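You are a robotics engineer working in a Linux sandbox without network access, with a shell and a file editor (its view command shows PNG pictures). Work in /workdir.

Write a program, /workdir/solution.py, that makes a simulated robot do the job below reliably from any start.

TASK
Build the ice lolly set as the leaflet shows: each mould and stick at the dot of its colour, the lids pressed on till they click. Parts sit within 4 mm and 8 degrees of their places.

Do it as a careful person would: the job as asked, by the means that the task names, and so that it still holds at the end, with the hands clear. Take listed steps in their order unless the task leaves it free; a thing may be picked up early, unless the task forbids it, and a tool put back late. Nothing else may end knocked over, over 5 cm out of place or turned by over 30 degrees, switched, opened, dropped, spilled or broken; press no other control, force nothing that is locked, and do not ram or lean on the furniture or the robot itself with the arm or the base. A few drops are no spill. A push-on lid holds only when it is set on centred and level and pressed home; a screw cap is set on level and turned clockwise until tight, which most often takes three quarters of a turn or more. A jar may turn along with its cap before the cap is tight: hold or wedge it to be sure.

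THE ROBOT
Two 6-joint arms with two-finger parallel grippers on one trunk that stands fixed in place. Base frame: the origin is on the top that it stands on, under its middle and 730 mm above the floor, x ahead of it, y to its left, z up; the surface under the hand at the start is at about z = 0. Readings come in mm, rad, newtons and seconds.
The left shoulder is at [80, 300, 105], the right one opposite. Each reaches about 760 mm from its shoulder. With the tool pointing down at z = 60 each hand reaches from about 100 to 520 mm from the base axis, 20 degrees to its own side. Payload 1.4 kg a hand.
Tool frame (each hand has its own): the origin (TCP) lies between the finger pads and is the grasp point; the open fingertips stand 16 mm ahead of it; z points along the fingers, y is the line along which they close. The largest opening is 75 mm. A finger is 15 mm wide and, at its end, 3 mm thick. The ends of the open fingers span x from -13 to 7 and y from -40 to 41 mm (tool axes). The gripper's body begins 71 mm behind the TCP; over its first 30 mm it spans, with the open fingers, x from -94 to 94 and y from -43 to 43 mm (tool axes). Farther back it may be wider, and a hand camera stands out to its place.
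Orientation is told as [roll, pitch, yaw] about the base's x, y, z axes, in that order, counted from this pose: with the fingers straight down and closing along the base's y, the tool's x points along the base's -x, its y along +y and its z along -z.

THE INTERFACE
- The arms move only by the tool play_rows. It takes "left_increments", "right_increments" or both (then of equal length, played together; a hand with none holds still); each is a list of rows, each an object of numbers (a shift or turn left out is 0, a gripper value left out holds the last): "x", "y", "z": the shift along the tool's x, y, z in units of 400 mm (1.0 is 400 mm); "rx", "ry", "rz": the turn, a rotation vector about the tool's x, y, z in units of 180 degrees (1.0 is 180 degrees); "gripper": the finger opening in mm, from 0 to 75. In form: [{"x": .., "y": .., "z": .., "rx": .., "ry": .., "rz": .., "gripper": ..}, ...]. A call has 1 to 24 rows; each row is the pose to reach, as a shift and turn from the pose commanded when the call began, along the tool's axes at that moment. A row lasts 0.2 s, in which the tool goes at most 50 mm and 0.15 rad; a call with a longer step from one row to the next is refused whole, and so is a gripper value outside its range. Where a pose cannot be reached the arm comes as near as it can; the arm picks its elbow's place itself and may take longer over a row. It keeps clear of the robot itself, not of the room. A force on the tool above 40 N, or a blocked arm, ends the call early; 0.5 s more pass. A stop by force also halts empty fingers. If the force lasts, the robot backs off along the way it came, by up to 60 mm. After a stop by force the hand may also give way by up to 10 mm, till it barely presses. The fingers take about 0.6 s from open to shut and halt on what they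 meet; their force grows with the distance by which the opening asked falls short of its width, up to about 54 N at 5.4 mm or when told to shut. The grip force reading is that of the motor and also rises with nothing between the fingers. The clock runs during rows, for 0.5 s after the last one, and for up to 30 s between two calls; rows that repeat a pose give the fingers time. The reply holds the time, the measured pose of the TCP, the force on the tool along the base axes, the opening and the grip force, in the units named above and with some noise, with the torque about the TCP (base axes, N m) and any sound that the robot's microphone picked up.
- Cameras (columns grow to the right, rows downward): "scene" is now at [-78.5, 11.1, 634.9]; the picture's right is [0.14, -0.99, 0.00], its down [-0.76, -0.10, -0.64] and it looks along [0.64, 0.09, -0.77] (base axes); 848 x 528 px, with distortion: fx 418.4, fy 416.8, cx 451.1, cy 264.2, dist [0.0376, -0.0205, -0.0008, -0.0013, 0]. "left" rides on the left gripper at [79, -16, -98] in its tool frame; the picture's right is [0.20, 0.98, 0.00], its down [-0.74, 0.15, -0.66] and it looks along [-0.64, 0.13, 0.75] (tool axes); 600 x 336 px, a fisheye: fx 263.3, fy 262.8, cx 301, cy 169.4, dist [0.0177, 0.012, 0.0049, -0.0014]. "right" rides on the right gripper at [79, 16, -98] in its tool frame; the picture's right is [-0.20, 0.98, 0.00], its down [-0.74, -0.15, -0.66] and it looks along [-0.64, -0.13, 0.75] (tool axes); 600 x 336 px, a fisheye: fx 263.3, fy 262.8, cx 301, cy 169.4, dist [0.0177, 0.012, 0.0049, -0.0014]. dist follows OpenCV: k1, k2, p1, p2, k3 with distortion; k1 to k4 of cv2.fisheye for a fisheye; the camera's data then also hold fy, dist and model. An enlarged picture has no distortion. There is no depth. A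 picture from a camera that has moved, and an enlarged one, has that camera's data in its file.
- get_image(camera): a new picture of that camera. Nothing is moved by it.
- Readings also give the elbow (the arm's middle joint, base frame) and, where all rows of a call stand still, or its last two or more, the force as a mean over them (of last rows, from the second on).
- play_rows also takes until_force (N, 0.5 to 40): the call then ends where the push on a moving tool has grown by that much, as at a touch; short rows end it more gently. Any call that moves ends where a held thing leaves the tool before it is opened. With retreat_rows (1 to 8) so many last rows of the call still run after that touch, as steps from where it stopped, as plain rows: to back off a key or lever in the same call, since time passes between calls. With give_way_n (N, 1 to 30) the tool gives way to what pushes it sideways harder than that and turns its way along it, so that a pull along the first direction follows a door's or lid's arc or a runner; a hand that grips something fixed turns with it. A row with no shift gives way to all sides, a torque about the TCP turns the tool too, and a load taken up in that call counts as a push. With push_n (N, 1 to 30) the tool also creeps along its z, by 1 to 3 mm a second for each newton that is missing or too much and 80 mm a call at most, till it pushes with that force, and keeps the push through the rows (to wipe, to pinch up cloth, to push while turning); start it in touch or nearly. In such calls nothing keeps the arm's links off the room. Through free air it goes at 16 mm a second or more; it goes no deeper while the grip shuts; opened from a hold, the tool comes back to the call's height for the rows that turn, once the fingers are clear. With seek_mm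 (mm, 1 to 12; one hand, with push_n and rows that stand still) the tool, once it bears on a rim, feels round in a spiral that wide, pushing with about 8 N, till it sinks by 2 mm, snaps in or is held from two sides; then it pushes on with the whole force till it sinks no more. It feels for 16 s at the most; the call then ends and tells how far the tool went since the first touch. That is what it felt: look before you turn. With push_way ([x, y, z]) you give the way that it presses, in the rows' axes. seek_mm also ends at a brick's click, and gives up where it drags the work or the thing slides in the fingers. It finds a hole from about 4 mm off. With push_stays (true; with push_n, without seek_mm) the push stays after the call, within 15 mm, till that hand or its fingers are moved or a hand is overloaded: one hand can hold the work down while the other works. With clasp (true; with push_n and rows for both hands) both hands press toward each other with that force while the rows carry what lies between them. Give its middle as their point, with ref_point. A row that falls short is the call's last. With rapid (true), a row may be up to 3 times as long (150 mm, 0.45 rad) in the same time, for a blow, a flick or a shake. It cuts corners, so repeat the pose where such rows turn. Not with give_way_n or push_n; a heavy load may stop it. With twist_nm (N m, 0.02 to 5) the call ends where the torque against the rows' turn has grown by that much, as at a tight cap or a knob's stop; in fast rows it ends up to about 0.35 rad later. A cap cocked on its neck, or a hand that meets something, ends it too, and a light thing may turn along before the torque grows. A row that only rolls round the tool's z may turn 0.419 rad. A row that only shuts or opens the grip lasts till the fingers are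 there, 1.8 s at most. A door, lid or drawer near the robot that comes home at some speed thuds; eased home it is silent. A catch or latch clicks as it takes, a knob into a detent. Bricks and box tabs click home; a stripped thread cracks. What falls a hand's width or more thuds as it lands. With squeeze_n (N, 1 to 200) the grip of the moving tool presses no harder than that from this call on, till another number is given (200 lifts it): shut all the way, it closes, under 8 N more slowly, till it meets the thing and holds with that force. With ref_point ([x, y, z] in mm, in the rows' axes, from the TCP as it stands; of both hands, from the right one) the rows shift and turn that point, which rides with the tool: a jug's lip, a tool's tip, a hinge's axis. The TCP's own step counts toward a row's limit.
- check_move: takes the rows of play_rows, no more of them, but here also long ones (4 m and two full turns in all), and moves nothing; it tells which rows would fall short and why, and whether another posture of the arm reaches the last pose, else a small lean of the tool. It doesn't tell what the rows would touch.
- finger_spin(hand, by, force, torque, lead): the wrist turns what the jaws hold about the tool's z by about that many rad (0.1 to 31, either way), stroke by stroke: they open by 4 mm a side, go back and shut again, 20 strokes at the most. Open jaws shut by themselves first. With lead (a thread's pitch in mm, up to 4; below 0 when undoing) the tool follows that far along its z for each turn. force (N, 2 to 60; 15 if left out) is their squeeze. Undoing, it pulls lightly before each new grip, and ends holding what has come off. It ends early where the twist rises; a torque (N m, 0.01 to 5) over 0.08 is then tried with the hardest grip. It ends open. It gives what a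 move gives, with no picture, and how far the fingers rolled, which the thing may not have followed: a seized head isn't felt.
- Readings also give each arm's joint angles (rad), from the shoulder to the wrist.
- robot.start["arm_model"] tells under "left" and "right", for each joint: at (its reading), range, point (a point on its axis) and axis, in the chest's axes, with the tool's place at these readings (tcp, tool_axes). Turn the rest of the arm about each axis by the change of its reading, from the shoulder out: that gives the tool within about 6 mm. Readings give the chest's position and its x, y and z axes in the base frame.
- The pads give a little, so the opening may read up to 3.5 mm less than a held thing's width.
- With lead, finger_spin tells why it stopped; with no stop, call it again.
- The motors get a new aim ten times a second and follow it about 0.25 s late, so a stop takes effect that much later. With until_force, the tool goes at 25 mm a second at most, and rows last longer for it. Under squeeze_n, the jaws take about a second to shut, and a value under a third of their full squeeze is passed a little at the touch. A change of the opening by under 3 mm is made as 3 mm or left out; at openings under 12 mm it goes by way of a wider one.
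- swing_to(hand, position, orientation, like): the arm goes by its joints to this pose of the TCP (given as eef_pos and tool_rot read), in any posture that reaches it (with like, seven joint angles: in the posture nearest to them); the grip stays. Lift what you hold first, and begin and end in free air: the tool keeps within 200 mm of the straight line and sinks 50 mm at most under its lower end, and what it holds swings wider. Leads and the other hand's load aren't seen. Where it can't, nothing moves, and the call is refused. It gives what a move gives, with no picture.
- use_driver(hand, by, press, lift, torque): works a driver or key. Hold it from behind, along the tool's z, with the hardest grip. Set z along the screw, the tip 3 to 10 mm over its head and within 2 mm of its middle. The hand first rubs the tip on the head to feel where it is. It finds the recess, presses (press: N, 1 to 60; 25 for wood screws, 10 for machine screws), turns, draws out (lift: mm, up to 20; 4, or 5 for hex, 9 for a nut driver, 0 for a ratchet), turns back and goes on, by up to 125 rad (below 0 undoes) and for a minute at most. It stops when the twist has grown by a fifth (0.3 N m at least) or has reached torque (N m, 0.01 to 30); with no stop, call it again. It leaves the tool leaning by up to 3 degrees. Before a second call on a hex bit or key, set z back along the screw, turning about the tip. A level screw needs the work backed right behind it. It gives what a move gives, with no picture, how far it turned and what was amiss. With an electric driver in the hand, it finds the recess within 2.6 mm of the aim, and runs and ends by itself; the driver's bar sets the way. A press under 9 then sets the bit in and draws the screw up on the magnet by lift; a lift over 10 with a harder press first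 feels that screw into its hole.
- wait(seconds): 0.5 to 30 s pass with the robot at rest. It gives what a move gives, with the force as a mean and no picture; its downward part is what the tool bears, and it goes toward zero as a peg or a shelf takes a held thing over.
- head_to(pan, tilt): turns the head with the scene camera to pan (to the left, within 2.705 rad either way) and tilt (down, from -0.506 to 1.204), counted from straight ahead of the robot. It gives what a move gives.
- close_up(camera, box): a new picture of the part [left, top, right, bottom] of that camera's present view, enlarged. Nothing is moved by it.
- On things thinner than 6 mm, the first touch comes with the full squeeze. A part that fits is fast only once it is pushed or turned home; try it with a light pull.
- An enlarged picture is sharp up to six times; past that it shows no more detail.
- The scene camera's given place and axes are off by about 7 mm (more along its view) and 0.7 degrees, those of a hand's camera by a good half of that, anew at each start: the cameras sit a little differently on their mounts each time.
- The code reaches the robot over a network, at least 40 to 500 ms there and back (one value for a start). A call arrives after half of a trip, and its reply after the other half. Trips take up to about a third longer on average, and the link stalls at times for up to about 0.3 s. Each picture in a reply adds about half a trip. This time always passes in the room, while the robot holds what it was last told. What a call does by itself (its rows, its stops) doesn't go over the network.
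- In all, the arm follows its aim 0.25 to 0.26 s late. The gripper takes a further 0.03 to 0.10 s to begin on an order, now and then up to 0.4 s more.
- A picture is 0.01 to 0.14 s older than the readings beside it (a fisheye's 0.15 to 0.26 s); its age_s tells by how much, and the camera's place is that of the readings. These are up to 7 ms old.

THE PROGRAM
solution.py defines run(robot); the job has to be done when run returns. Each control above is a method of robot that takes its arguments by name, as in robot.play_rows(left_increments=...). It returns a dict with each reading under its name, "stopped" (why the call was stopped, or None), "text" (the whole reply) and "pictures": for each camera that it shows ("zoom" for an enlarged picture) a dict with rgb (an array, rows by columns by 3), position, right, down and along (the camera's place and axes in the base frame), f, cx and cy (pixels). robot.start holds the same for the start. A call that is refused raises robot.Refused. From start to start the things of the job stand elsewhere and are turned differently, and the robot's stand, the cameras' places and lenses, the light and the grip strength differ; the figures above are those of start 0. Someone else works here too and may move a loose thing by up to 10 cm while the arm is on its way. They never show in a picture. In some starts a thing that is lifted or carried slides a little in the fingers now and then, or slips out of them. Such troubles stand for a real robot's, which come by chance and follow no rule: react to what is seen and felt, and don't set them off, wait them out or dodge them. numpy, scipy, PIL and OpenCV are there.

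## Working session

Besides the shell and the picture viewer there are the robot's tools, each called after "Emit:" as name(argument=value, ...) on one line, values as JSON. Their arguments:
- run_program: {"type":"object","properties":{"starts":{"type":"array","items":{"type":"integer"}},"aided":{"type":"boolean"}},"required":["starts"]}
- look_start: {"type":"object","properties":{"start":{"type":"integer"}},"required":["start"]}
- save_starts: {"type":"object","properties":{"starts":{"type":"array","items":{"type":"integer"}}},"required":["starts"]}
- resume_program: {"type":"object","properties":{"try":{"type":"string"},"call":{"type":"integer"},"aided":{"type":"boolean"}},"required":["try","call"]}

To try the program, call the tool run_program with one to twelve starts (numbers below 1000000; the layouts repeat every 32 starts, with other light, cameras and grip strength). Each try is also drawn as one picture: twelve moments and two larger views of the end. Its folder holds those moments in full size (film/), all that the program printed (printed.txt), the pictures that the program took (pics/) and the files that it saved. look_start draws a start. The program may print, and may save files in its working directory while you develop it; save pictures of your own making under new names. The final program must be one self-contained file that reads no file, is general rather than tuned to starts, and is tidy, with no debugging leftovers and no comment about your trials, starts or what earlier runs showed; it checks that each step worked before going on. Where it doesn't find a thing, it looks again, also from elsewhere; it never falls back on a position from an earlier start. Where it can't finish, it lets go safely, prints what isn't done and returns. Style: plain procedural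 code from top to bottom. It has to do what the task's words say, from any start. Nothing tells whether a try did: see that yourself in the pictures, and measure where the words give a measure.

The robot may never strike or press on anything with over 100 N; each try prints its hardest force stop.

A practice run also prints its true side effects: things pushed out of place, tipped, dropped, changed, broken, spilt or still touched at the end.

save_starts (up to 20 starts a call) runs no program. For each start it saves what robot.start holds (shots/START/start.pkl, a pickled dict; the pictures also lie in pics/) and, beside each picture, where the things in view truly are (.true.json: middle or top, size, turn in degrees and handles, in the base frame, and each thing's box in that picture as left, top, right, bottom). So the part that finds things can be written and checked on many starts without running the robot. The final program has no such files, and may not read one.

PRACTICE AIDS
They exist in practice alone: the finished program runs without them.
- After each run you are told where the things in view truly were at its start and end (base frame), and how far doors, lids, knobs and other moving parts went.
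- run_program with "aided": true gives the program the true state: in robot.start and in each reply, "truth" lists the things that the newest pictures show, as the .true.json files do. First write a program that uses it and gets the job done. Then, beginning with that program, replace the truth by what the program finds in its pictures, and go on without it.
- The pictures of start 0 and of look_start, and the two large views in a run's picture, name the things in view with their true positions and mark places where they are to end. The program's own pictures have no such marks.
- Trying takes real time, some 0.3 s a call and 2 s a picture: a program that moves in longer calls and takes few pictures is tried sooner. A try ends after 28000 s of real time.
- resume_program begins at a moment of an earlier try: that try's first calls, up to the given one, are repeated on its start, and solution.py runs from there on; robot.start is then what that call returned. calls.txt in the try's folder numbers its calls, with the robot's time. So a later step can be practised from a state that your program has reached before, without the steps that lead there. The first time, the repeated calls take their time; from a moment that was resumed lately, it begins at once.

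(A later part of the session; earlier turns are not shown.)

```bash
cd /workdir; cat src/p4*.py; cat dev/debug.py
```

```text
# ---------------------------------------------------------------- pictures

# For each colour: the middle and half width of its hues, and its least and greatest saturation.
COLOURS = {"red": (4, 12, 0.58, 2), "orange": (28.5, 8.5, 0.68, 2), "yellow": (47, 9.5, 0.62, 2),
           "green": (97, 30, 0.42, 2), "purple": (275, 27, 0.33, 2), "blue": (215, 14, 0.38, 2),
           "pink": (337, 22, 0.22, 0.7)}
LOLLIES = ["purple", "yellow", "red", "orange", "green"]


def likeness(image, colour, pale=False):
    """For each pixel, from 0 to 1, how much it is of this colour; with pale, also where gloss washes it out."""
    hue, saturation, value = np.moveaxis(cv2.cvtColor(image, cv2.COLOR_RGB2HSV), -1, 0)
    if colour == "white" and pale:
        return np.clip((0.38 - saturation) / 0.15, 0, 1) * np.clip(value / 0.15 - 1, 0, 1)
    if colour == "white":
        return np.clip((0.28 - saturation) / 0.18, 0, 1) * np.clip(value - 0.05, 0, 1)
    middle, width, least, most = COLOURS[colour]
    off = np.abs((hue - middle + 180) % 360 - 180)
    rich = saturation / (least + 0.15) if pale else (saturation - least) / 0.1 + 0.5
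    return (np.clip((width - off) / (6 if pale else 3) + 0.5 + 0.3 * pale, 0, 1) * np.clip(rich, 0, 1)
            * np.clip((most - saturation) / 0.1 + 0.5, 0, 1) * np.clip((value - 0.03) / 0.05, 0, 1))


def project(view, points):
    """The pixels of points that are given in the camera's axes."""
    lens, k = view.lens, view.lens.get("dist")
    if lens.get("model") == "fisheye":
        out = np.hypot(points[..., 0], points[..., 1]) + 1e-9
        angle = np.minimum(np.arctan2(out, points[..., 2]), 1.8)
        scale = angle * np.polyval(np.r_[k[::-1], 1], angle ** 2) / out
        x, y = points[..., 0] * scale, points[..., 1] * scale
    else:
        depth = np.maximum(points[..., 2], 1.0)
        x, y = points[..., 0] / depth, points[..., 1] / depth
        if k is not None:
            r2 = np.minimum(x * x + y * y, 2.5)
            scale = 1 + k[0] * r2 + k[1] * r2 ** 2 + k[4] * r2 ** 3
            x, y = (x * scale + 2 * k[2] * x * y + k[3] * (r2 + 2 * x * x),
                    y * scale + 2 * k[3] * x * y + k[2] * (r2 + 2 * y * y))
    return np.stack([lens["f"] * x + lens["cx"], lens.get("fy", lens["f"]) * y + lens["cy"]], -1)


def pixels(view, points):
    return project(view, carry(inv(view.T), points))


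def in_picture(view, uv, border=4):
    rows, columns = view.image.shape[:2]
    return (uv >= border).all(-1) & (uv[..., 0] < columns - border) & (uv[..., 1] < rows - border)


def colours_at(view, uv):
    uv = uv.astype(np.float32)
    return cv2.remap(view.image, uv[..., 0], uv[..., 1], cv2.INTER_LINEAR, borderMode=cv2.BORDER_REPLICATE)


def sight_line(view, uv):
    """The direction in which the camera sees a pixel, or each of many."""
    flat = np.zeros(np.shape(uv))
    for _ in range(8):
        angle = norm(flat, axis=-1, keepdims=True) * (view.lens.get("model") == "fisheye")
        ray = np.concatenate([flat * np.sinc(angle / np.pi), np.cos(angle)], -1)
        flat = flat + (uv - project(view, ray)) / view.lens["f"]
    return unit(ray) @ view.T[:3, :3].T


def at_height(view, uv, z):
    ray = sight_line(view, uv)
    return view.T[:3, 3] + ray * (z - view.T[2, 3]) / np.minimum(ray[..., 2:], -0.05)


def pixels_per_mm(view, point):
    return view.lens["f"] / norm(point - view.T[:3, 3])


def new_view(job, camera, picture):
    """A picture with its colour cast taken out, and where its camera truly was."""
    image = cv2.GaussianBlur(picture["rgb"].astype(np.float32), (0, 0), 0.8)
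    if camera not in job.white:
        darkest = image.min(2)
        job.white[camera] = image[darkest > np.percentile(darkest, 97)].mean(0)
    view = Record(camera=camera, lens={k: v for k, v in picture.items() if k != "rgb"}, image=image / job.white[camera])
    if camera == "scene":
        view.T = job.scene_T = camera_pose(picture) @ job.scene_mount
    else:
        arm = job.arms[camera]
        note_tool(arm, camera_pose(picture) @ inv(arm.told_mount))
        view.T = arm.T @ arm.mount
    view.robot = [part for arm in job.arms.values() for part in parts_now(arm)[:3 if arm.hand == camera else 6]]
    job.lenses.setdefault(camera, view)
    return view


def wide_view(job, camera):
    return new_view(job, camera, job.robot.get_image(camera=camera)["pictures"][camera])


def close_view(job, camera, points, border=6):
    """An enlarged picture of the part of the camera's view that holds these points."""
    whole = job.lenses[camera]
    T = job.scene_T if camera == "scene" else job.arms[camera].T @ job.arms[camera].mount
    uv = project(whole, carry(inv(T), points))
    size = np.array(whole.image.shape[1::-1])
    low, high = np.clip(uv.min(0) - border, 0, size), np.clip(uv.max(0) + border, 0, size)
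    half = np.maximum((high - low) / 2, size / 11 if camera == "scene" else 36)
    middle = np.clip((low + high) / 2, half, size - half)
    box = [int(round(v)) for v in (*(middle - half), *(middle + half))]
    return new_view(job, camera, job.robot.close_up(camera=camera, box=box)["pictures"]["zoom"])


# ---------------------------------------------------------------- fitting shapes to pictures

def behind(view, points, things, slack=0.3):
    """Which points (in the camera's axes) lie behind one of the things."""
    out = np.zeros(len(points), bool)
    far = norm(points, axis=1)
    rays = (points / far[:, None]).astype(np.float32)
    to_camera = inv(view.T)
    for item in things:
        M = to_camera @ item.T
        middle = carry(M, item.shape.middle)
        along = rays @ middle
        near = np.flatnonzero(~out & (middle @ middle - along ** 2 < item.shape.radius ** 2)
                              & (far > along - item.shape.radius))
        if len(near):
            a, b, c = np.moveaxis(carry(M, item.shape.faces), 1, 0)
            planes = np.array([np.cross(a, b), np.cross(b, c), np.cross(c, a)])
            volume = (planes[0] * c).sum(1)
            facing = volume < -1e-6
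            sides = rays[near] @ planes[:, facing].transpose(0, 2, 1).astype(np.float32)
            inside = (sides <= 0).all(0) & (sides.sum(0) * (far[near, None] - slack) < volume[facing])
            out[near] = inside.any(1)
    return out


def edge_points(view, item, scene, spacing):
    """Points along the edges of the item that this view shows, with their normals in the picture.

    At a border (1) the item's colour ends along the normal, or begins (-1).
    """
    M = inv(view.T) @ item.T
    edges = item.shape.edges
    start, end = carry(M, edges[:, 0]), carry(M, edges[:, 1])
    left, right = edges[:, 2] @ M[:3, :3].T, edges[:, 3] @ M[:3, :3].T
    left_seen, right_seen = (left * start).sum(1) < 0, (right * start).sum(1) < 0
    convex = (np.cross(left, right) * (end - start)).sum(1) > -1e-6
    outline = (left_seen != right_seen) & convex
    crease = left_seen & right_seen & ((left * right).sum(1) < 0.8)
    length = np.minimum(norm(project(view, end) - project(view, start), axis=1), 1500)
    count = np.where((outline | crease) & (start[:, 2] > 15) & (end[:, 2] > 15), length / spacing + 0.6, 0).astype(int)
    k = np.repeat(np.arange(len(edges)), count)
    share = (np.arange(len(k)) - np.repeat(np.cumsum(count) - count, count) + 0.5) / count[k]
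    points = start[k] + (end - start)[k] * share[:, None]
    keep = in_picture(view, project(view, points)) & (carry(inv(M), points)[:, 2] > item.sunk)
    points, k = points[keep], k[keep]
    keep = ~behind(view, points + 0.05 * (left + right)[k], [item] + [s for s in scene if s is not item] + view.robot)
    points, k = points[keep], k[keep]
    uv = project(view, points)
    way = unit(end - start)[k] * np.where(left_seen[k], 1, -1)[:, None]
    along = unit(project(view, points + 0.01 * way) - uv)
    normal = np.stack([-along[:, 1], along[:, 0]], 1)
    slope = np.stack([((project(view, points + 0.01 * axis) - uv) * normal).sum(1) for axis in (X, Y, Z)], 1) / 0.01
    beyond = 20 * (points + 2.5 * slope / (slope ** 2).sum(1, keepdims=True))
    alike = behind(view, beyond, [item] + [s for s in scene if s.colour == item.colour and s is not item])
    outline, lighter = outline[k] & ~alike, np.where(crease[k], (right - left)[k] @ view.T[2, :3], 0)
    border = outline * 1.0
    if item.colour == "white":     # only its upper faces look white
        upper = np.where(left_seen[:, None], left, right)[k] @ view.T[2, :3] > 0.3
        border = border * upper - np.sign(lighter) * (np.abs(lighter) > 0.7) * convex[k]
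    return Record(points=carry(view.T, points), uv=uv, along=along, normal=normal, slope=slope @ view.T[:3, :3].T,
                  outline=outline, lighter=lighter, border=border)


def seek_edges(view, found, colour, reach, rough):
    """For each edge point: how far along its normal the picture shows that edge, and how surely."""
    steps = np.arange(-int(2.5 * reach) - 6, int(2.5 * reach) + 7)
    across = found.uv[:, None] + steps[:, None] * found.normal[:, None]
    line = sum(colours_at(view, across + side * found.along[:, None]) for side in (-1.5, 0, 1.5)) / 3
    white = colour == "white"
    own = likeness(line, colour, pale=not (white and rough))
    inner, outer = (own[:, :-6] + own[:, 1:-5]) / 2, (own[:, 6:] + own[:, 5:-1]) / 2
    ending = (inner - outer) * found.border[:, None]
    if rough:
        change = np.maximum(ending, 0) + 0.3 * (own[:, 2:-4] - own[:, 4:-2]) * found.border[:, None]
        sure = np.clip(2.5 * ending - 0.3, 0, 1)
    else:
        step = line[:, 4:-2] - line[:, 2:-4]
        change = norm(step, axis=2)
        wrong_way = step.sum(2) * found.lighter[:, None] * (np.abs(found.lighter[:, None]) > 0.25) < 0
        within = np.minimum(inner, outer) * np.where(wrong_way, 0.3 if white else 0.2, 0.7)
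        bounding = inner * (1 - 0.45 * outer) if white else np.clip(0.28 + 1.5 * (inner - outer), 0, 1)
        fitting = np.where(found.outline[:, None], bounding, within)
        sure = fitting * np.clip(change / (norm(line[:, 3:-3], axis=2) + 0.15) / 0.07 - 0.25, 0, 1)
    before, here, after = change[:, :-2], change[:, 1:-1], change[:, 2:]
    place = steps[4:-4] + np.clip(0.5 * (before - after) / np.minimum(before - 2 * here + after, -1e-9), -1, 1)
    sure = sure[:, 1:-1] * ((here > before) & (here >= after))
    best = (sure * np.sqrt(np.abs(here)) * np.exp(-0.5 * (place / reach) ** 2)).argmax(1)
    rows = np.arange(len(best))
    return place[rows, best], sure[rows, best]


def freedom(members, frame, doubt):
    """Things and views that may move as one, along the axes of frame, by about doubt."""
    return Record(members=members, frame=frame.copy(), doubt=np.array(doubt, float), moved=np.zeros(6))


def fit(views, targets, freedoms, scene, reaches=(2, 1.2, 0.7, 0.4, 0.3), rough=()):
    """Moves the freedoms' members till the targets' edges lie on those of the views.

    Each round looks as far as its reach (mm); the rough rounds come first and go by colour alone.
    Each target gets the length of its outline in view (seen), the share of it that was found (match),
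    and the length of all its edges found less that of the outline missed (support).
    """
    # Besides, the outlines in each view may all lie a little too far in or out.
    weight = np.concatenate([f.doubt for f in freedoms] + [np.full(len(views), 0.4)]) ** -2
    for number, reach in enumerate(tuple(rough) + tuple(reaches)):
        rows, tally = [(np.zeros((0, len(weight))),) + (np.zeros(0),) * 5], []
        for view in views:
            for item in targets:
                scale = pixels_per_mm(view, middle_of(item))
                spacing = np.clip(scale * item.shape.radius / 16, 3, 9) * (1.5 if number < len(rough) else 1)
                found = edge_points(view, item, scene, spacing)
                if len(found.uv) < 4:
                    continue
                window = np.clip(reach * scale, 1.0, 60)
                miss, sure = seek_edges(view, found, item.colour, window, number < len(rough))
                slopes = []
                for f in freedoms:
                    sign = any(m is item for m in f.members) - any(m is view for m in f.members)
                    lever = np.cross(found.points - f.frame[:3, 3], found.slope)
                    slopes += [sign * found.slope @ f.frame[:3, :3], sign * lever @ f.frame[:3, :3]]
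                slopes += [found.border[:, None] * (other is view) for other in views]
                noise = (0.4 ** 2 + (0.08 * scale) ** 2 + (0.4 * window) ** 2) * 20 / spacing
                rows.append((np.hstack(slopes), miss, sure, *np.outer([noise, window, 0.8 + 0.3 * scale], miss * 0 + 1)))
                tally.append((item, found.outline | (found.border != 0), spacing / scale))
        slopes, miss, sure, noise, window, tolerance = (np.concatenate(column) for column in zip(*rows))
        moved, step = np.concatenate([f.moved for f in freedoms] + [np.zeros(len(views))]), np.zeros(len(weight))
        for _ in range(5):
            trust = sure / noise / (1 + ((miss - slopes @ step) / window) ** 2) ** 2
            knowledge = slopes.T @ (slopes * trust[:, None])
            step = np.linalg.solve(knowledge + np.diag(weight), slopes.T @ (trust * miss) - weight * moved)
        for k, f in enumerate(freedoms):
            f.moved = f.moved + step[6 * k:6 * k + 6]
            motion = nudge(f.frame, step[6 * k:6 * k + 6])
            f.frame = motion @ f.frame
            for member in f.members:
                member.T = motion @ member.T
    hit, first = (np.abs(miss - slopes @ step) < tolerance) * np.clip(5 * sure - 0.75, 0, 1), 0
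    for item in targets:
        item.match = item.seen = item.support = 0.0
    for item, outline, length in tally:
        own, first = hit[first:first + len(outline)], first + len(outline)
        item.match += length * (outline * own).sum()
        item.seen += length * outline.sum()
        item.support += length * (own.sum() - (outline * (1 - own)).sum())
    for item in targets:
        item.match /= max(item.seen, 10)




# ======== development hooks
import pickle as _pk, os as _os, time as _tm, copy as _cp, traceback as _tb, json as _js
np.set_printoptions(precision=1, suppress=True, linewidth=200)
_CFG = _js.load(open('/workdir/dev/cfg.json'))
_LOG = open('log.txt', 'w', buffering=1)
_G = Record(n=0, t=0, job=None, t0=_tm.time(), k=0, pics=[])
_print = print
def _p(*a): _print(f'[{_G.n} {_G.t:.0f}s {_tm.time()-_G.t0:.0f}r]', *a, file=_LOG)
class _Robot:
    def __init__(s, r): s.r = r; s.start = r.start; s.Refused = r.Refused
    def __getattr__(s, name):
        f = getattr(s.r, name)
        def call(**k):
            out = f(**k); _G.n += 1; _G.t = out.get('t', _G.t); _G.last = out
            if name in ('close_up', 'get_image'): _G.pics = _G.pics[-1:] + [out['pictures']]
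            if name == 'play_rows':
                extra = [l for l in out['text'].split('\n') if not l.startswith(('left_', 'right_', 't:', 'chest', 'head'))]
                extra = [l for l in extra if l.strip() and not l.startswith(('stops so far', 'hardest'))]
                if 'heard' in out['text'] and _CFG.get('keys'): _p(list(out))
                extra = [l for l in extra if 'joints allow' not in l]
                if (extra and _CFG.get('text')) or out['stopped'] or any(w in out['text'] for w in ('sound', 'short', 'click', 'thud', 'leant', 'heard')): _p('   TEXT', extra)
            return out
        return call
def _say(t): return f"{t.colour} {t.kind} {middle_of(t)} yaw {np.degrees(heading(t.T[:3,1]))-90:.1f} tilt {np.degrees(np.arccos(np.clip(t.T[2,2],-1,1))):.1f} m {getattr(t,'match',0):.2f}/{getattr(t,'seen',0):.0f}"
def _six(v): return np.r_[v[:3], np.degrees(v[3:])]
def _overlay(view, things, scene):
    im = (255 * np.clip(view.image / np.percentile(view.image, 99.5), 0, 1) ** .75).astype(np.uint8)[..., ::-1].copy()
    for t in things:
        for u, v in edge_points(view, t, scene, 6).uv: cv2.circle(im, (int(u * 16), int(v * 16)), 13, (255, 0, 255) if t.colour != 'purple' else (0, 255, 0), -1, cv2.LINE_AA, 4)
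    return cv2.resize(im, (im.shape[1] * 500 // im.shape[0], 500), interpolation=cv2.INTER_AREA)
def _shot(views, things, scene, tag):
    _os.makedirs('dbg', exist_ok=True)
    cv2.imwrite(f'dbg/{_G.n:04d}_{tag}.jpg', np.hstack([_overlay(v, things, scene) for v in views]), [1, 88])
def _wrap(name):
    def deco(new):
        old = globals()[name]; globals()[name] = lambda *a, **k: new(old, *a, **k)
    return deco
def _slim(v):
    v = _cp.copy(v); v.image = np.float16(v.image); return v
@_wrap('look')
def _(old, job, arm, points, targets, freedoms, *a):
    T0, g0 = arm.T, arm.grasp
    pre = _pk.dumps((_bare(job), arm.hand, points, targets, freedoms, a)) if _CFG.get('keep') else 0
    views = old(job, arm, points, targets, freedoms, *a)
    who = _tb.extract_stack()[-3].name
    _p('  look', who, 'hand', _six(offset(pose(T0[:3, 3]), arm.T @ inv(T0))), '|', *[_six(f.moved) for f in freedoms], '|', *[f'{t.kind} {t.match:.2f}/{t.seen:.0f}' for t in targets])
    _shot(views, targets, everything(job), who)
    if _CFG.get('keep'): _pk.dump((pre, _G.pics[-2:], who), open(f'dbg/{_G.n:04d}.pkl', 'wb'))
    return views
@_wrap('find_stand')
def _(old, job):
    T = job.base.T; r = old(job); _p('  stand', _six(offset(T, job.base.T @ inv(T))), f'{job.base.match:.2f}'); return r
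@_wrap('fit_arm')
def _(old, job, arm, s):
    before = _six(offset(job.base.T, s[-1][1] @ inv(arm.T @ arm.mount))); old(job, arm, s)
    _p('  cal', arm.hand, len(s), f'm {job.base.match:.2f} pred', before, 'after', _six(offset(job.base.T, s[-1][1] @ inv(arm.T @ arm.mount))))
@_wrap('calibrate')
def _(old, job, arm):
    if _CFG.get('survey'):
        _save(job, 'job_0.pkl'); v = wide_view(job, 'scene'); _shot([v], job.parts + [job.base], everything(job), 'survey'); raise SystemError('done')
    r = old(job, arm); _p('calibrated', arm.hand, 'zero', np.degrees(arm.zero), 'mount', _six(offset(np.eye(4), inv(arm.told_mount) @ arm.mount)), 'stand', _six(offset(job.base.T, arm.stand))); return r
@_wrap('settle')
def _(old, job, arm, T, *a):
    n = _G.n; left = old(job, arm, T, *a)
    _p('    settle', a, 'x', _G.n - n, f'z {T[2,3]:.1f} left', left, f'{np.degrees(gap_between(arm.T,T)[1]):.1f}deg F', np.array(_G.last[arm.hand + '_force'])); return left
@_wrap('reach')
def _(old, job, arm, T, *a):
    P = arm.T[:3, 3]; old(job, arm, T, *a)
    if _CFG.get('reach'): _p('      reach', T[:3, 3] - P, 'err', T[:3, 3] - arm.T[:3, 3], f'{np.degrees(gap_between(arm.T,T)[1]):.1f}deg bias', np.round(np.degrees(arm.bias) * 100))
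@_wrap('route')
def _(old, job, arm, *a):
    way, gaps = old(job, arm, *a); _p('    route', arm.hand, len(way), f'gaps {gaps[0]:.0f} {gaps.min():.0f} {gaps[-1]:.0f}', way[-1]); return way, gaps
@_wrap('set_fingers')
def _(old, job, arm, *a):
    old(job, arm, *a); _p('    fingers', *a, '->', arm.opening, _G.last[arm.hand + '_grip_force'])
@_wrap('press')
def _(old, job, arm, f):
    z = arm.T[:3, 3].copy(); old(job, arm, f); _p('    press', f, 'moved', arm.T[:3, 3] - z, 'high', round(arm.held.T[2, 3] - 81, 1), 'clicks', job.clicks)
@_wrap('survey')
def _(old, job, *a):
    n = len(job.parts); old(job, *a)
    _p('survey', a, 'missing', [(c, missing(job, c)) for c in WANTED if missing(job, c)])
    for t in job.parts[n:]: _p('   ', _say(t))
@_wrap('choose')
def _(old, job, seats):
    plan = old(job, seats); T = plan.item.T @ plan.grips[0][0]
    _p('PLAN', _say(plan.item), 'x', plan.x, plan.arm.hand, f'cost {plan.cost:.1f} skew {plan.skew is not UPRIGHT} tilt {np.degrees(np.arccos(-T[2,2])):.0f}', [f'{w} {t[:3, 3]} {t[:3, 2]}' for t, w in plan.grips], 'meet' if plan.meeting is not None else '')
    return plan
@_wrap('place')
def _(old, job, arm, x):
    item = arm.held
    try: old(job, arm, x)
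    finally: _p('PLACED' if item.seat is not None else 'FAILED', _say(item), 'off', carry(inv(drawn_pose(job, item.kind, x)), middle_of(item)) - item.shape.middle)
def print(*a): _p('PRINT', *a); _print(*a)
@_wrap('forget')
def _(old, job, item):
    _p('FORGET', _tb.extract_stack()[-3].name, _say(item)); old(job, item)
def _bare(job):
    j = _cp.copy(job); j.robot = None; j.lenses = {c: Record(lens=v.lens, image=np.zeros(v.image.shape[:2] + (0,))) for c, v in job.lenses.items()}
    return j
def _save(job, name): _pk.dump(_bare(job), open(name, 'wb'))
@_wrap('take_stock')
def _(old, job):
    _G.job = job; _save(job, f'job_{_G.n}.pkl')
    if (empty_seats(job) or [[0]])[0][0] == _CFG.get('until') or _G.k >= _CFG.get('seats', 99): raise SystemError('done')
    _G.k += 1; old(job)
def _load(name):
    job = _pk.load(open(name, 'rb'))
    for t in job.room + everything(job): t.shape = SHAPES[t.kind]; t.__dict__.setdefault('shifts', 0)
    for a in job.arms.values(): a.__dict__.setdefault('bias', np.zeros(6))
    if hasattr(job, 'scene_fix'): job.scene_mount = inv(inv(job.scene_fix) @ job.scene_T) @ job.scene_T
    return job
_run = run
def run(robot):
    robot = _Robot(robot)
    try:
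        if _CFG.get('resume'):
            job = _load(_CFG['resume']); job.robot = robot; _G.n = int(_CFG['resume'].split('_')[-1][:-4])
            if _CFG.get('exp'): exec(open(_CFG['exp']).read(), globals()); experiment(job)
            else: build(job); finish(job)
        else: _run(robot)
    except SystemError: pass
    except Exception: print(_tb.format_exc()[-700:])
    finally:
        _p('END', _tb.format_exc()[-1500:])
        if _G.job: print('seated', sum(t.seat is not None for t in _G.job.parts), 'calls', _G.n, f'real {_tm.time()-_G.t0:.0f}')
```

```bash
cd /workdir; cat src/p5*.py; cat dev/emu.py dev/ed.py dev/b.sh dev/v.py
```

```text
# ---------------------------------------------------------------- finding things

WANTED = ({"blue": ["deck", "frame", "frame"]} | {colour: ["mould", "stick"] for colour in LOLLIES}
          | {"pink": ["filler"], "white": ["lid"] * 5})


def loose_parts(job):
    return [item for item in job.parts if item.seat is None]


def forget(job, item):
    job.parts = [other for other in job.parts if other is not item]


def everything(job):
    return job.fixtures + [job.base] + job.parts


def outlines(view, item):
    """The convex pieces of the item's silhouette."""
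    lumps = [carry(inv(view.T) @ item.T, lump) for lump in item.shape.lumps]
    return [cv2.convexHull(project(view, lump).astype(np.float32))[:, 0] for lump in lumps if lump[:, 2].min() > 10]


def painted(pieces, size, scale=1.0, corner=0):
    canvas = np.zeros(size, np.uint8)
    for piece in pieces:
        cv2.fillConvexPoly(canvas, np.int32(16 * np.clip((piece + 0.5) * scale - 0.5 - corner, -9999, 9999)), 1, shift=4)
    return canvas


def covered(view, things, size, scale=1.0):
    return painted([piece for item in things for piece in outlines(view, item)], size, scale)


def evidence(view, colour, known, place, grain=1.6):
    """A map with pixels of about grain mm: 1 where the colour shows and no known thing explains it,
    -1 where it does not show, 0 where something may hide it. Also the map's scale."""
    scale = min(1.0, 1 / (grain * pixels_per_mm(view, place)))
    image = cv2.resize(view.image, None, fx=scale, fy=scale, interpolation=cv2.INTER_AREA)
    own = likeness(image, colour)
    if colour == "white":
        window = np.ones((int(45 * scale * pixels_per_mm(view, place)) | 1,) * 2)
        own = np.clip((own - np.maximum(cv2.morphologyEx(own, cv2.MORPH_OPEN, window), 0.4)) / 0.25, 0, 1)
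    hidden = covered(view, [item for item in known if item.colour] + view.robot, own.shape, scale)
    alike = [item for item in known if item.colour == colour] + view.robot * (colour == "white")
    explained = cv2.dilate(covered(view, alike, own.shape, scale), np.ones((3, 3)))
    other = np.max([likeness(image, name) for name in COLOURS if name != colour], 0)
    against = (1 - own) * (1 - np.maximum(0.9 * hidden, 0.6 * other))
    return ((own - against) * (1 - explained)).astype(np.float32), scale


def blobs(view, mask, height, least, most=np.inf):
    """The mask's patches of a fitting area (mm2), the largest first: each as its middle and corners at this height."""
    _, _, stats, middles = cv2.connectedComponentsWithStats(mask.astype(np.uint8))
    found = []
    for (left, top, width, rows, area), middle in zip(stats[1:], middles[1:]):
        if area >= 4:
            points = at_height(view, np.vstack([middle, (left, top) + np.mgrid[:2, :2].reshape(2, 4).T * (width, rows)]), height)
            found.append((area / pixels_per_mm(view, points[0]) ** 2, points))
    return [points for area, points in sorted(found, key=lambda pair: -pair[0]) if least < area < most]


def dots_in(view):
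    """The colours and places of small patches that have white all round them."""
    spots = [(colour, points[0]) for colour in LOLLIES
             for points in blobs(view, likeness(view.image, colour, pale=True) > 0.42, PLATE, 8, 260)]
    return [(colour, place) for colour, place in spots
            if likeness(colours_at(view, pixels(view, circle(PLATE, 19, place))[None]), "white", pale=True).mean() > 0.75]


def row_of_dots(view):
    """The colours and places of five dots in an even row, or None."""
    spots = dots_in(view)
    places = np.array([place for _, place in spots]).reshape(-1, 3)
    rows = []
    for first, last in zip(*np.nonzero(np.abs(norm(places[:, None] - places, axis=2) - 160) < 35)):
        gaps = norm(np.linspace(places[first], places[last], 5)[:, None] - places, axis=2)
        colours = [spots[k][0] for k in gaps.argmin(1)]
        if len(set(colours)) == 5 and gaps.min(1).max() < 5:
            rows.append((gaps.min(1).max(), colours, places[gaps.argmin(1)]))
    return min(rows, key=lambda row: row[0])[1:] if rows else None


def base_under(places):
    """The pose of the base whose dots, from the first seat to the last, lie at these places."""
    T = pose(places.mean(0), Z * heading(places[-1] - places[0]))
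    return T @ pose((-np.mean(SEATS), -DOT_ROW, -PLATE))


def dots_on(base, colours):
    return [thing("dot", colour, base.T @ pose((x, DOT_ROW, PLATE + 0.1))) for colour, x in zip(colours, SEATS)]


def base_by_dots(job, view):
    """The pose of the base by three or more of its dots, or None."""
    spots = [(job.dots.index(colour), place) for colour, place in dots_in(view)]
    trials = []
    for a, first in spots:
        for b, last in spots:
            if b - a >= 2 and abs(norm(last - first) / (SEATS[b] - SEATS[a]) - 1) < 0.25:
                row = first + np.outer(np.arange(5) - a, last - first) / (b - a)
                found = {k for k, place in spots if norm(row[k] - place) < 4}
                distance, angle = gap_between(base_under(row), job.base.T)
                if len(found) >= 3 and distance < 150 and angle < 1:
                    trials.append((len(found) - distance / 100, base_under(row)))
    return max(trials, key=lambda trial: trial[0])[1] if trials else None


def find_base(job):
    """Finds the base and the order of its dots; as it lies level on the table, it puts the scene camera right."""
    wide = wide_view(job, "scene")
    found = row_of_dots(wide)
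    if found is None:
        return False
    view = close_view(job, "scene", carry(base_under(found[1]), square(0, 345, 170, (-20, DOT_ROW))))
    told, trials = view.T, []
    for way in (1, -1):
        base, view.T = thing("base", "white", base_under(found[1][::way])), told
        marks = dots_on(base, found[0][::way])
        fit([view], [base] + marks, [freedom([base] + marks, base.T, spread(20, 0.01, 0.002, 3)),
                                     freedom([view], told, spread(5, 6, 0.5, 0.5))], [], (3, 2, 1.5, 1, 0.7, 0.4, 0.3))
        trials.append((base.support, found[0][::way], base, view.T))
    _, job.dots, job.base, job.scene_T = max(trials, key=lambda trial: trial[0])
    job.scene_mount = job.scene_mount @ inv(told) @ job.scene_T
    return job.base.match > 0.4


def find_room(job, view):
    """The walls and the leaflet, from the line along which the table's wood ends."""
    hue, saturation, _ = np.moveaxis(cv2.cvtColor(view.image, cv2.COLOR_RGB2HSV), -1, 0)
    wood = ((np.abs(hue - 25) < 22) & (saturation > 0.24)).astype(np.uint8)
    wood = cv2.morphologyEx(wood, cv2.MORPH_OPEN, np.ones((9, 5)))
    columns = np.flatnonzero(wood.any(0))
    rows = wood.argmax(0)[columns]
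    free = covered(view, view.robot, wood.shape)[rows, columns] == 0
    feet = at_height(view, np.c_[columns, rows - 0.5][free], 0)
    feet = rest = feet[norm(feet, axis=1) < 1100]
    ways = spin(Z, np.arange(-120, 120, 0.25) * DEG)[:, :3, 0]
    while len(rest) > 40:
        votes = np.array([np.bincount((np.clip(rest @ way, 0, 1200) / 3).astype(int), minlength=401) for way in ways])
        votes = (votes[:, 1:] + votes[:, :-1])[:, 100:]
        k, step = np.unravel_index(votes.argmax(), votes.shape)
        if votes.max() < 30:
            break
        beyond = rest @ ways[k] - 3 * (step + 101)
        line, rest = rest[np.abs(beyond) <= 3.01], rest[np.abs(beyond) > 12]
        T = pose(line.mean(0), Z * heading(ways[k]))
        if (carry(inv(T), feet)[:, 0] > 60).sum() < 25:
            job.room.append(thing("wall", T=T))
        else:
            middle = np.percentile(carry(inv(T), line)[:, 1], (3, 97)).mean()
            leaflet = thing("leaflet", "white", T @ pose(Y * middle, Y * 30 * DEG))
            fit([view], [leaflet], [freedom([leaflet], T, (2, 30, 1, 0.003, 0.1, 0.01))], [], (4, 2), (25, 15, 8))
            if leaflet.match > 0.3:
                job.fixtures.append(leaflet)


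def bring_down(view, item, level):
    """Slides the item along the camera's line of sight till it stands at this level."""
    ray = unit(middle_of(item) - view.T[:3, 3])
    item.T = pose(ray * (level - corners_of(item)[:, 2].min()) / min(ray[2], -0.3)) @ item.T


def level_under(job, item):
    """The height of the table, or of the tray, under the item."""
    for tray in job.fixtures:
        off = carry(inv(tray.T), middle_of(item)) - tray.shape.middle
        if tray.kind.endswith("tray") and (np.abs(off) < tray.shape.half)[:2].all():
            return tray.T[2, 3] if tray.kind.startswith(item.kind) else TRAY
    return 0


def put_at_rest(job, item):
    """A loose part that very nearly rests in one of its usual ways is taken to do so exactly."""
    ups = np.array([(rest @ same)[2, :3] for rest in KINDS[item.kind].rests for same in KINDS[item.kind].same])
    lean = np.cross(item.T[:3, :3] @ ups[(ups @ item.T[2, :3]).argmax()], Z)
    if norm(lean) < 7 * DEG and abs(corners_of(item)[:, 2].min() - level_under(job, item)) < 5:
        item.T = nudge(upright_frame(item), np.r_[0, 0, 0, lean]) @ item.T
        item.T = raised(item.T, level_under(job, item) - corners_of(item)[:, 2].min())


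def put_on_its_level(job, view, item):
    for _ in range(2):
        level = level_under(job, item)
        if abs(corners_of(item)[:, 2].min() - level) < 25:
            bring_down(view, item, level)
            put_at_rest(job, item)


def find_stick_tray(job):
    """This tray lies where two or more sticks in its holders show it to be."""
    sticks = [item for item in loose_parts(job) if item.kind == "stick" and item.T[2, 2] > 0.95]
    feet, trials = np.array([middle_of(stick) for stick in sticks]), []
    for a, b in np.ndindex(len(feet), len(feet)):
        for k in range(-2, 3) if feet[b, 0] - feet[a, 0] > 40 else ():
            T = pose((*feet[a, :2], TRAY), Z * heading(feet[b] - feet[a])) @ pose(X * HOLDER_PITCH * k)
            holders = carry(T, np.outer(np.arange(-2, 3) * HOLDER_PITCH, X))
            misfit = np.minimum(norm((holders[:, None] - feet)[..., :2], axis=2).min(0), 10).sum()
            trials.append((misfit + sum(norm(tray.T - T) / 30 for tray in job.fixtures if tray.kind == "stick tray"), T))
    if trials:
        tray = thing("stick tray", T=min(trials, key=lambda trial: trial[0])[1])
        job.fixtures = [item for item in job.fixtures if item.kind != "stick tray"] + [tray]
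        for stick in sticks:
            stick.T = pose(middle_of(stick) * (1, 1, 0) + Z * TRAY, turn_of(tray.T))


def find_trays(job, view):
    """Puts the trays where the things on them show them to be, and these things on their level."""
    for item in job.parts:
        if item.kind == "stick" and item.T[2, 2] > 0.95:
            bring_down(view, item, TRAY)
        if item.kind == "deck":
            bring_down(view, item, RAILS)
            job.fixtures.append(thing("deck tray", T=pose((*middle_of(item)[:2], RAILS), Z * heading(item.T[:3, 0]))))
    find_stick_tray(job)
    for item in job.parts:
        put_on_its_level(job, view, item)


def resting(kind, colour, rest, yaw, place):
    """A thing that rests this way on a level face, its middle above this place."""
    item = thing(kind, colour, spin(Z, yaw) @ rest)
    item.T = pose(place - (*middle_of(item)[:2], corners_of(item)[:, 2].min())) @ item.T
    item.sunk = KINDS[kind].sunk if rest is UPRIGHT else -1
    return item


def guesses(view, colour, kinds, known, place, floor):
    """Things of these kinds that might rest near the place, each where its silhouette explains most."""
    weights, scale = evidence(view, colour, known, place)
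    weights = np.pad(weights, 30)
    found = []
    for kind in kinds:
        for rest in KINDS[kind].rests:
            trials = []
            for yaw in np.linspace(0, 2 * np.pi, 96 if kind == "deck" else 24, endpoint=False):
                item = resting(kind, colour, rest, yaw, Z * floor)
                height = middle_of(item)[2]
                item.T = pose(at_height(view, pixels(view, place), height) - Z * height) @ item.T
                pieces = outlines(view, item)
                if not pieces:
                    continue
                corner = np.floor(np.vstack(pieces).min(0) * scale) - 1
                size = np.int32(np.vstack(pieces).max(0) * scale - corner)[::-1] + 2
                if (size > weights.shape).any():
                    continue
                scores = cv2.matchTemplate(weights, np.float32(painted(pieces, size, scale, corner)), cv2.TM_CCORR)
                _, score, _, best = cv2.minMaxLoc(scores)
                moved = pixels(view, middle_of(item)) + (best - corner - 30) / scale
                item.T = pose(at_height(view, moved, height) - middle_of(item)) @ item.T
                trials.append((score, item))
            trials.sort(key=lambda trial: -trial[0])
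            for score, item in trials:
                if not any(alike_poses(kind, item.T, other.T, 12, 25 * DEG) for _, other in found if other.kind == kind):
                    found.append((score, item))
    found.sort(key=lambda trial: -trial[0])
    return [item for score, item in found[:8] if score > max(0.7 * found[0][0], 25)]


def alike_poses(kind, A, B, distance, angle):
    """Whether a thing of this kind would look much the same at both poses."""
    middle, same = SHAPES[kind].middle, np.array(KINDS[kind].same)
    cosine = (np.einsum("ab,kab->k", (inv(B) @ A)[:3, :3], same[:, :3, :3]).max() - 1) / 2
    return norm(carry(A, middle) - carry(B, middle)) < distance and cosine > np.cos(angle)


def nearest_pose(item, T):
    """Of the poses in which the item looks as at T, the one that is least turned from its own."""
    return min(T @ KINDS[item.kind].same, key=lambda other: gap_between(other, item.T)[1])


def upright_frame(item):
    return pose(middle_of(item))


def identify(job, view, colour, kinds, place):
    """The thing of one of these kinds that the view shows near the place, or None."""
    known = everything(job)
    for floor, tilt in ((5, 3), (5, 15), (60, 15)):
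        trials = guesses(view, colour, kinds, known, place, floor)
        for item in trials:
            fit([view], [item], [freedom([item], upright_frame(item), spread(15, 8 + tilt, tilt, 12))], known,
                (2, 1.2, 0.7, 0.4), (8, 5, 3))
        if not trials:
            return None
        best = max(trials, key=lambda item: item.support)
        if best.match > 0.65 and best.seen > 1.8 * best.shape.radius and corners_of(best)[:, 2].min() > -20:
            return best
    return None


def missing(job, colour):
    kinds = list(WANTED[colour])
    for item in job.parts:
        if item.colour == colour:
            kinds.remove(item.kind)
    return kinds


def forget_the_gone(job):
    """Forgets each loose part whose colour no longer shows where it lay."""
    view = wide_view(job, "scene")
    for item in loose_parts(job):
        points = carry(inv(view.T), balls_of(item)[:, :3])
        others = [other for other in everything(job) + view.robot if other is not item]
        uv = project(view, points)
        uv = uv[in_picture(view, uv) & ~behind(view, points, others)]
        if len(uv) > len(points) / 2 and likeness(colours_at(view, uv[None]), item.colour, pale=True).mean() < 0.3:
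            forget(job, item)


def on_table(job, place):
    """Whether the place is within the arms' reach and this side of the walls and the leaflet."""
    solid = [item for item in job.room + job.fixtures if item.kind in ("wall", "leaflet")]
    return norm(np.abs(place[:2]) - (60, 300)) < 750 and clearance(np.r_[place, 0][None], solid) > -25


def survey(job, camera):
    """Looks for the parts that are not yet known."""
    wide, zooms = wide_view(job, camera), []
    middle = at_height(wide, np.array(wide.image.shape[1::-1]) / 2, 0)
    for colour in list(WANTED) * 2:
        tried = []
        while missing(job, colour):
            weights, _ = evidence(wide, colour, everything(job), middle, grain=0.01)
            patches = [points for points in blobs(wide, weights > 0.3, 25, 90, 30000) if on_table(job, points[0])
                       and all(norm(points[0] - place) > 10 for place in tried)]
            if not patches or len(tried) > 5:
                break
            place = patches[0][0]
            around = patches[0][1:] + 22 * unit(patches[0][1:] - place)
            view = next((zoom for zoom in zooms if in_picture(zoom, pixels(zoom, around)).all()), None)
            if view is None:
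                view = close_view(job, camera, around)
                zooms.append(view)
            item = identify(job, view, colour, sorted(set(missing(job, colour))), place)
            if item is None:
                tried.append(place)
            else:
                put_on_its_level(job, view, item)
                job.parts.append(item)


import pickle,numpy as np,cv2,sys,time,os,json
os.system('cat /workdir/src/p*.py > /workdir/dev/lib.py') if not os.environ.get('NOBUILD') else 0
import lib as S, mont
np.set_printoptions(precision=1,suppress=True,linewidth=170)
class Emu:
    def __init__(s,run):
        s.L=pickle.load(open(run+'/log.pkl','rb')); s.start=s.L[0]['start']; s.wide=s.L[1]['pic']; s.tiles=[l['pic'] for l in s.L[4:]]; s.n=0
    def get_image(s,camera): return dict(pictures={camera:s.wide})
    def close_up(s,camera,box):
        s.n+=1; v=S.Record(lens=s.wide,T=np.eye(4)); r=S.sight_line(v,np.array([box[:2],box[2:]],float)); r=r[:,:2]/r[:,2:]
        f=min(848/(r[1,0]-r[0,0]),527/(r[1,1]-r[0,1])); c=np.array([424,263.5])-f*r.mean(0)
        u,w=np.meshgrid(np.arange(848.),np.arange(527.)); P=np.stack([(u-c[0])/f,(w-c[1])/f,u*0+1],-1)
        uv=S.project(v,P).astype(np.float32); out=ref=cv2.remap(s.wide['rgb'],uv[...,0],uv[...,1],cv2.INTER_CUBIC); best=np.zeros(u.shape)
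        for t in s.tiles:
            uv=S.project(S.Record(lens=t),P).astype(np.float32); m=np.minimum(np.minimum(uv[...,0],846-uv[...,0]),np.minimum(uv[...,1],525-uv[...,1]))
            if (m>best).any():
                im=cv2.remap(t['rgb'],uv[...,0],uv[...,1],cv2.INTER_CUBIC); g=ref[m>0].mean()/im[m>0].mean()
                out=np.where((m>best)[...,None],np.clip(im*g,0,255),out); best=np.maximum(m,best)
        return dict(pictures=dict(zoom=dict({k:s.wide[k] for k in('position','right','down','along')},rgb=out.astype(np.uint8),f=f,cx=c[0],cy=c[1])))
def newjob(e):
    job=S.Record(robot=e,arms={h:S.new_arm(e.start,h) for h in S.SIDE},white={},lenses={},scene_mount=np.eye(4),parts=[],fixtures=[],room=[S.thing('table',T=np.eye(4)),S.thing('trunk',T=np.eye(4))])
    for h,a in job.arms.items(): S.note_tool(a,S.read_tool(e.L[1]['r'],h))
    return job
def overlay(view,things,scale=1,scene=None):
    im=cv2.resize((255*np.clip(view.image/np.percentile(view.image,99.5),0,1)**.75).astype(np.uint8)[...,::-1],None,fx=scale,fy=scale,interpolation=cv2.INTER_CUBIC)
    for t in things:
        if len(t.shape.edges): P=S.edge_points(view,t,[x for x in scene or things if x.kind not in('wall','table','trunk')],3).uv
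        else:
            for o in S.outlines(view,t) if t.kind not in('wall','table','trunk') else []: cv2.polylines(im,[np.int32(o*scale)],True,(255,255,0),1)
            P=S.pixels(view,S.carry(t.T,np.outer(np.arange(-600,600,10),S.Y))) if t.kind=='wall' else []
        for u,v in P: cv2.circle(im,(int(((u+.5)*scale-.5)*16),int(((v+.5)*scale-.5)*16)),10,(0,0,255),-1,cv2.LINE_AA,4)
    return im
def tilt(t): return np.degrees(np.arccos(np.clip(t.T[2,2],-1,1)))
def say(t): return f"{t.colour} {t.kind} {S.middle_of(t)} yaw {np.degrees(S.heading(t.T[:3,1]))-90:.0f} tilt {tilt(t):.0f} m {getattr(t,'match',0):.2f} seen {getattr(t,'seen',0):.0f}"
import glob
def load_look(run,n):
    pre,pics,who=pickle.load(open(glob.glob(f'/workdir/runs/{run}*/dbg/{n:04d}.pkl')[0],'rb'))
    job,hand,points,targets,freedoms,a=pickle.loads(pre)
    for t in job.room+S.everything(job): t.shape=S.SHAPES[t.kind]
    it=iter(pics); job.robot=S.Record(close_up=lambda **k:dict(pictures=next(it)),get_image=lambda **k:dict(pictures=next(it)))
    return job,job.arms[hand],points,targets,freedoms,a
def read_pic(f):
    p=json.load(open(f[:-3]+'json')); p={k:(np.array(v) if isinstance(v,list) else v) for k,v in p.items()}; p['rgb']=cv2.imread(f)[...,::-1].copy(); return p
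def load_job(run,n):
    job=pickle.load(open(glob.glob(f'/workdir/runs/{run}*/job_{n}.pkl')[0],'rb'))
    for t in job.room+S.everything(job): t.shape=S.SHAPES[t.kind]
    return job
def why_not(job,item,hand,skew=S.UPRIGHT,top=12):
    arm=job.arms[hand]; g=S.grips_of(item.kind); tools=item.T@g.tools@skew
    ang=S.link_angles(arm,tools); room=S.joint_room(ang-arm.zero); rows=[]
    ok=np.flatnonzero((room>0.04)&(tools[:,2,2]<=0))
    obs=S.obstacles(job,item)
    for k in ok:
        parts=S.arm_parts(arm,arm.fix@S.link_poses(ang[k],hand),g.widths[k]+S.SPARE)[:5]
        G=np.array([[S.clearance(S.balls_of(p),[o]) for o in obs]+[4*S.clearance(S.balls_of(p),[item])-2] for p in parts])
        i,j=np.unravel_index(G.argmin(),G.shape)
        rows.append((G.min(),f"{parts[i].kind} vs {(obs+[item])[j].colour} {(obs+[item])[j].kind}",g.widths[k],g.tools[k][:3,3],np.round(tools[k][:3,2],2),np.round(ang[k],2),G.min(1)))
    rows.sort(key=lambda r:-r[0])
    print(len(ok),'reachable')
    for r in rows[:top]: print(f'{r[0]:.1f}',*r[1:])
import glob,re
def rep(old,new,count=1):
    hits=[f for f in sorted(glob.glob('/workdir/src/p*.py'))+['/workdir/dev/debug.py'] if old in open(f).read()]
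    assert len(hits)==1,(old[:60],hits)
    s=open(hits[0]).read(); assert count!=1 or s.count(old)==1,(old[:60],s.count(old))
    open(hits[0],'w').write(s.replace(old,new))
def fn(text):
    """replace the top-level function named in the LAST def of text by text"""
    name=re.findall(r'^def (\w+)\(',text,re.M)[-1]
    for f in sorted(glob.glob('/workdir/src/p*.py')):
        s=open(f).read(); m=re.search(r'^def '+name+r'\(.*?(?=^\S|\Z)',s,re.M|re.S)
        if m:
            open(f,'w').write(s[:m.start()]+text.strip('\n')+'\n\n\n'+s[m.end():]); return
    raise KeyError(name)
def drop(name):
    for f in sorted(glob.glob('/workdir/src/p*.py')):
        s=open(f).read(); m=re.search(r'^def '+name+r'\(.*?(?=^\S|\Z)',s,re.M|re.S)
        if m: open(f,'w').write(s[:m.start()]+s[m.end():]); return
    raise KeyError(name)
#!/bin/bash
cd /workdir; echo "${1:-{\}}" > dev/cfg.json; cat src/p*.py dev/debug.py > solution.py; python3 -m pyflakes solution.py 2>/dev/null | grep -v "redefinition" | head; python3 -c "import ast;ast.parse(open('solution.py').read())"; cat dev/cfg.json
import sys,glob,cv2,mont
d=glob.glob(f'/workdir/runs/{sys.argv[1]}*')[0]
f=[glob.glob(f'{d}/dbg/{int(n):04d}_*.jpg')[0] for n in sys.argv[2].split(',')]
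mont.mont([cv2.imread(x) for x in f],int(sys.argv[3]) if len(sys.argv)>3 else 2,'/workdir/tmp/a.png',int(sys.argv[4]) if len(sys.argv)>4 else 950,[x.split('/')[-1] for x in f])
```

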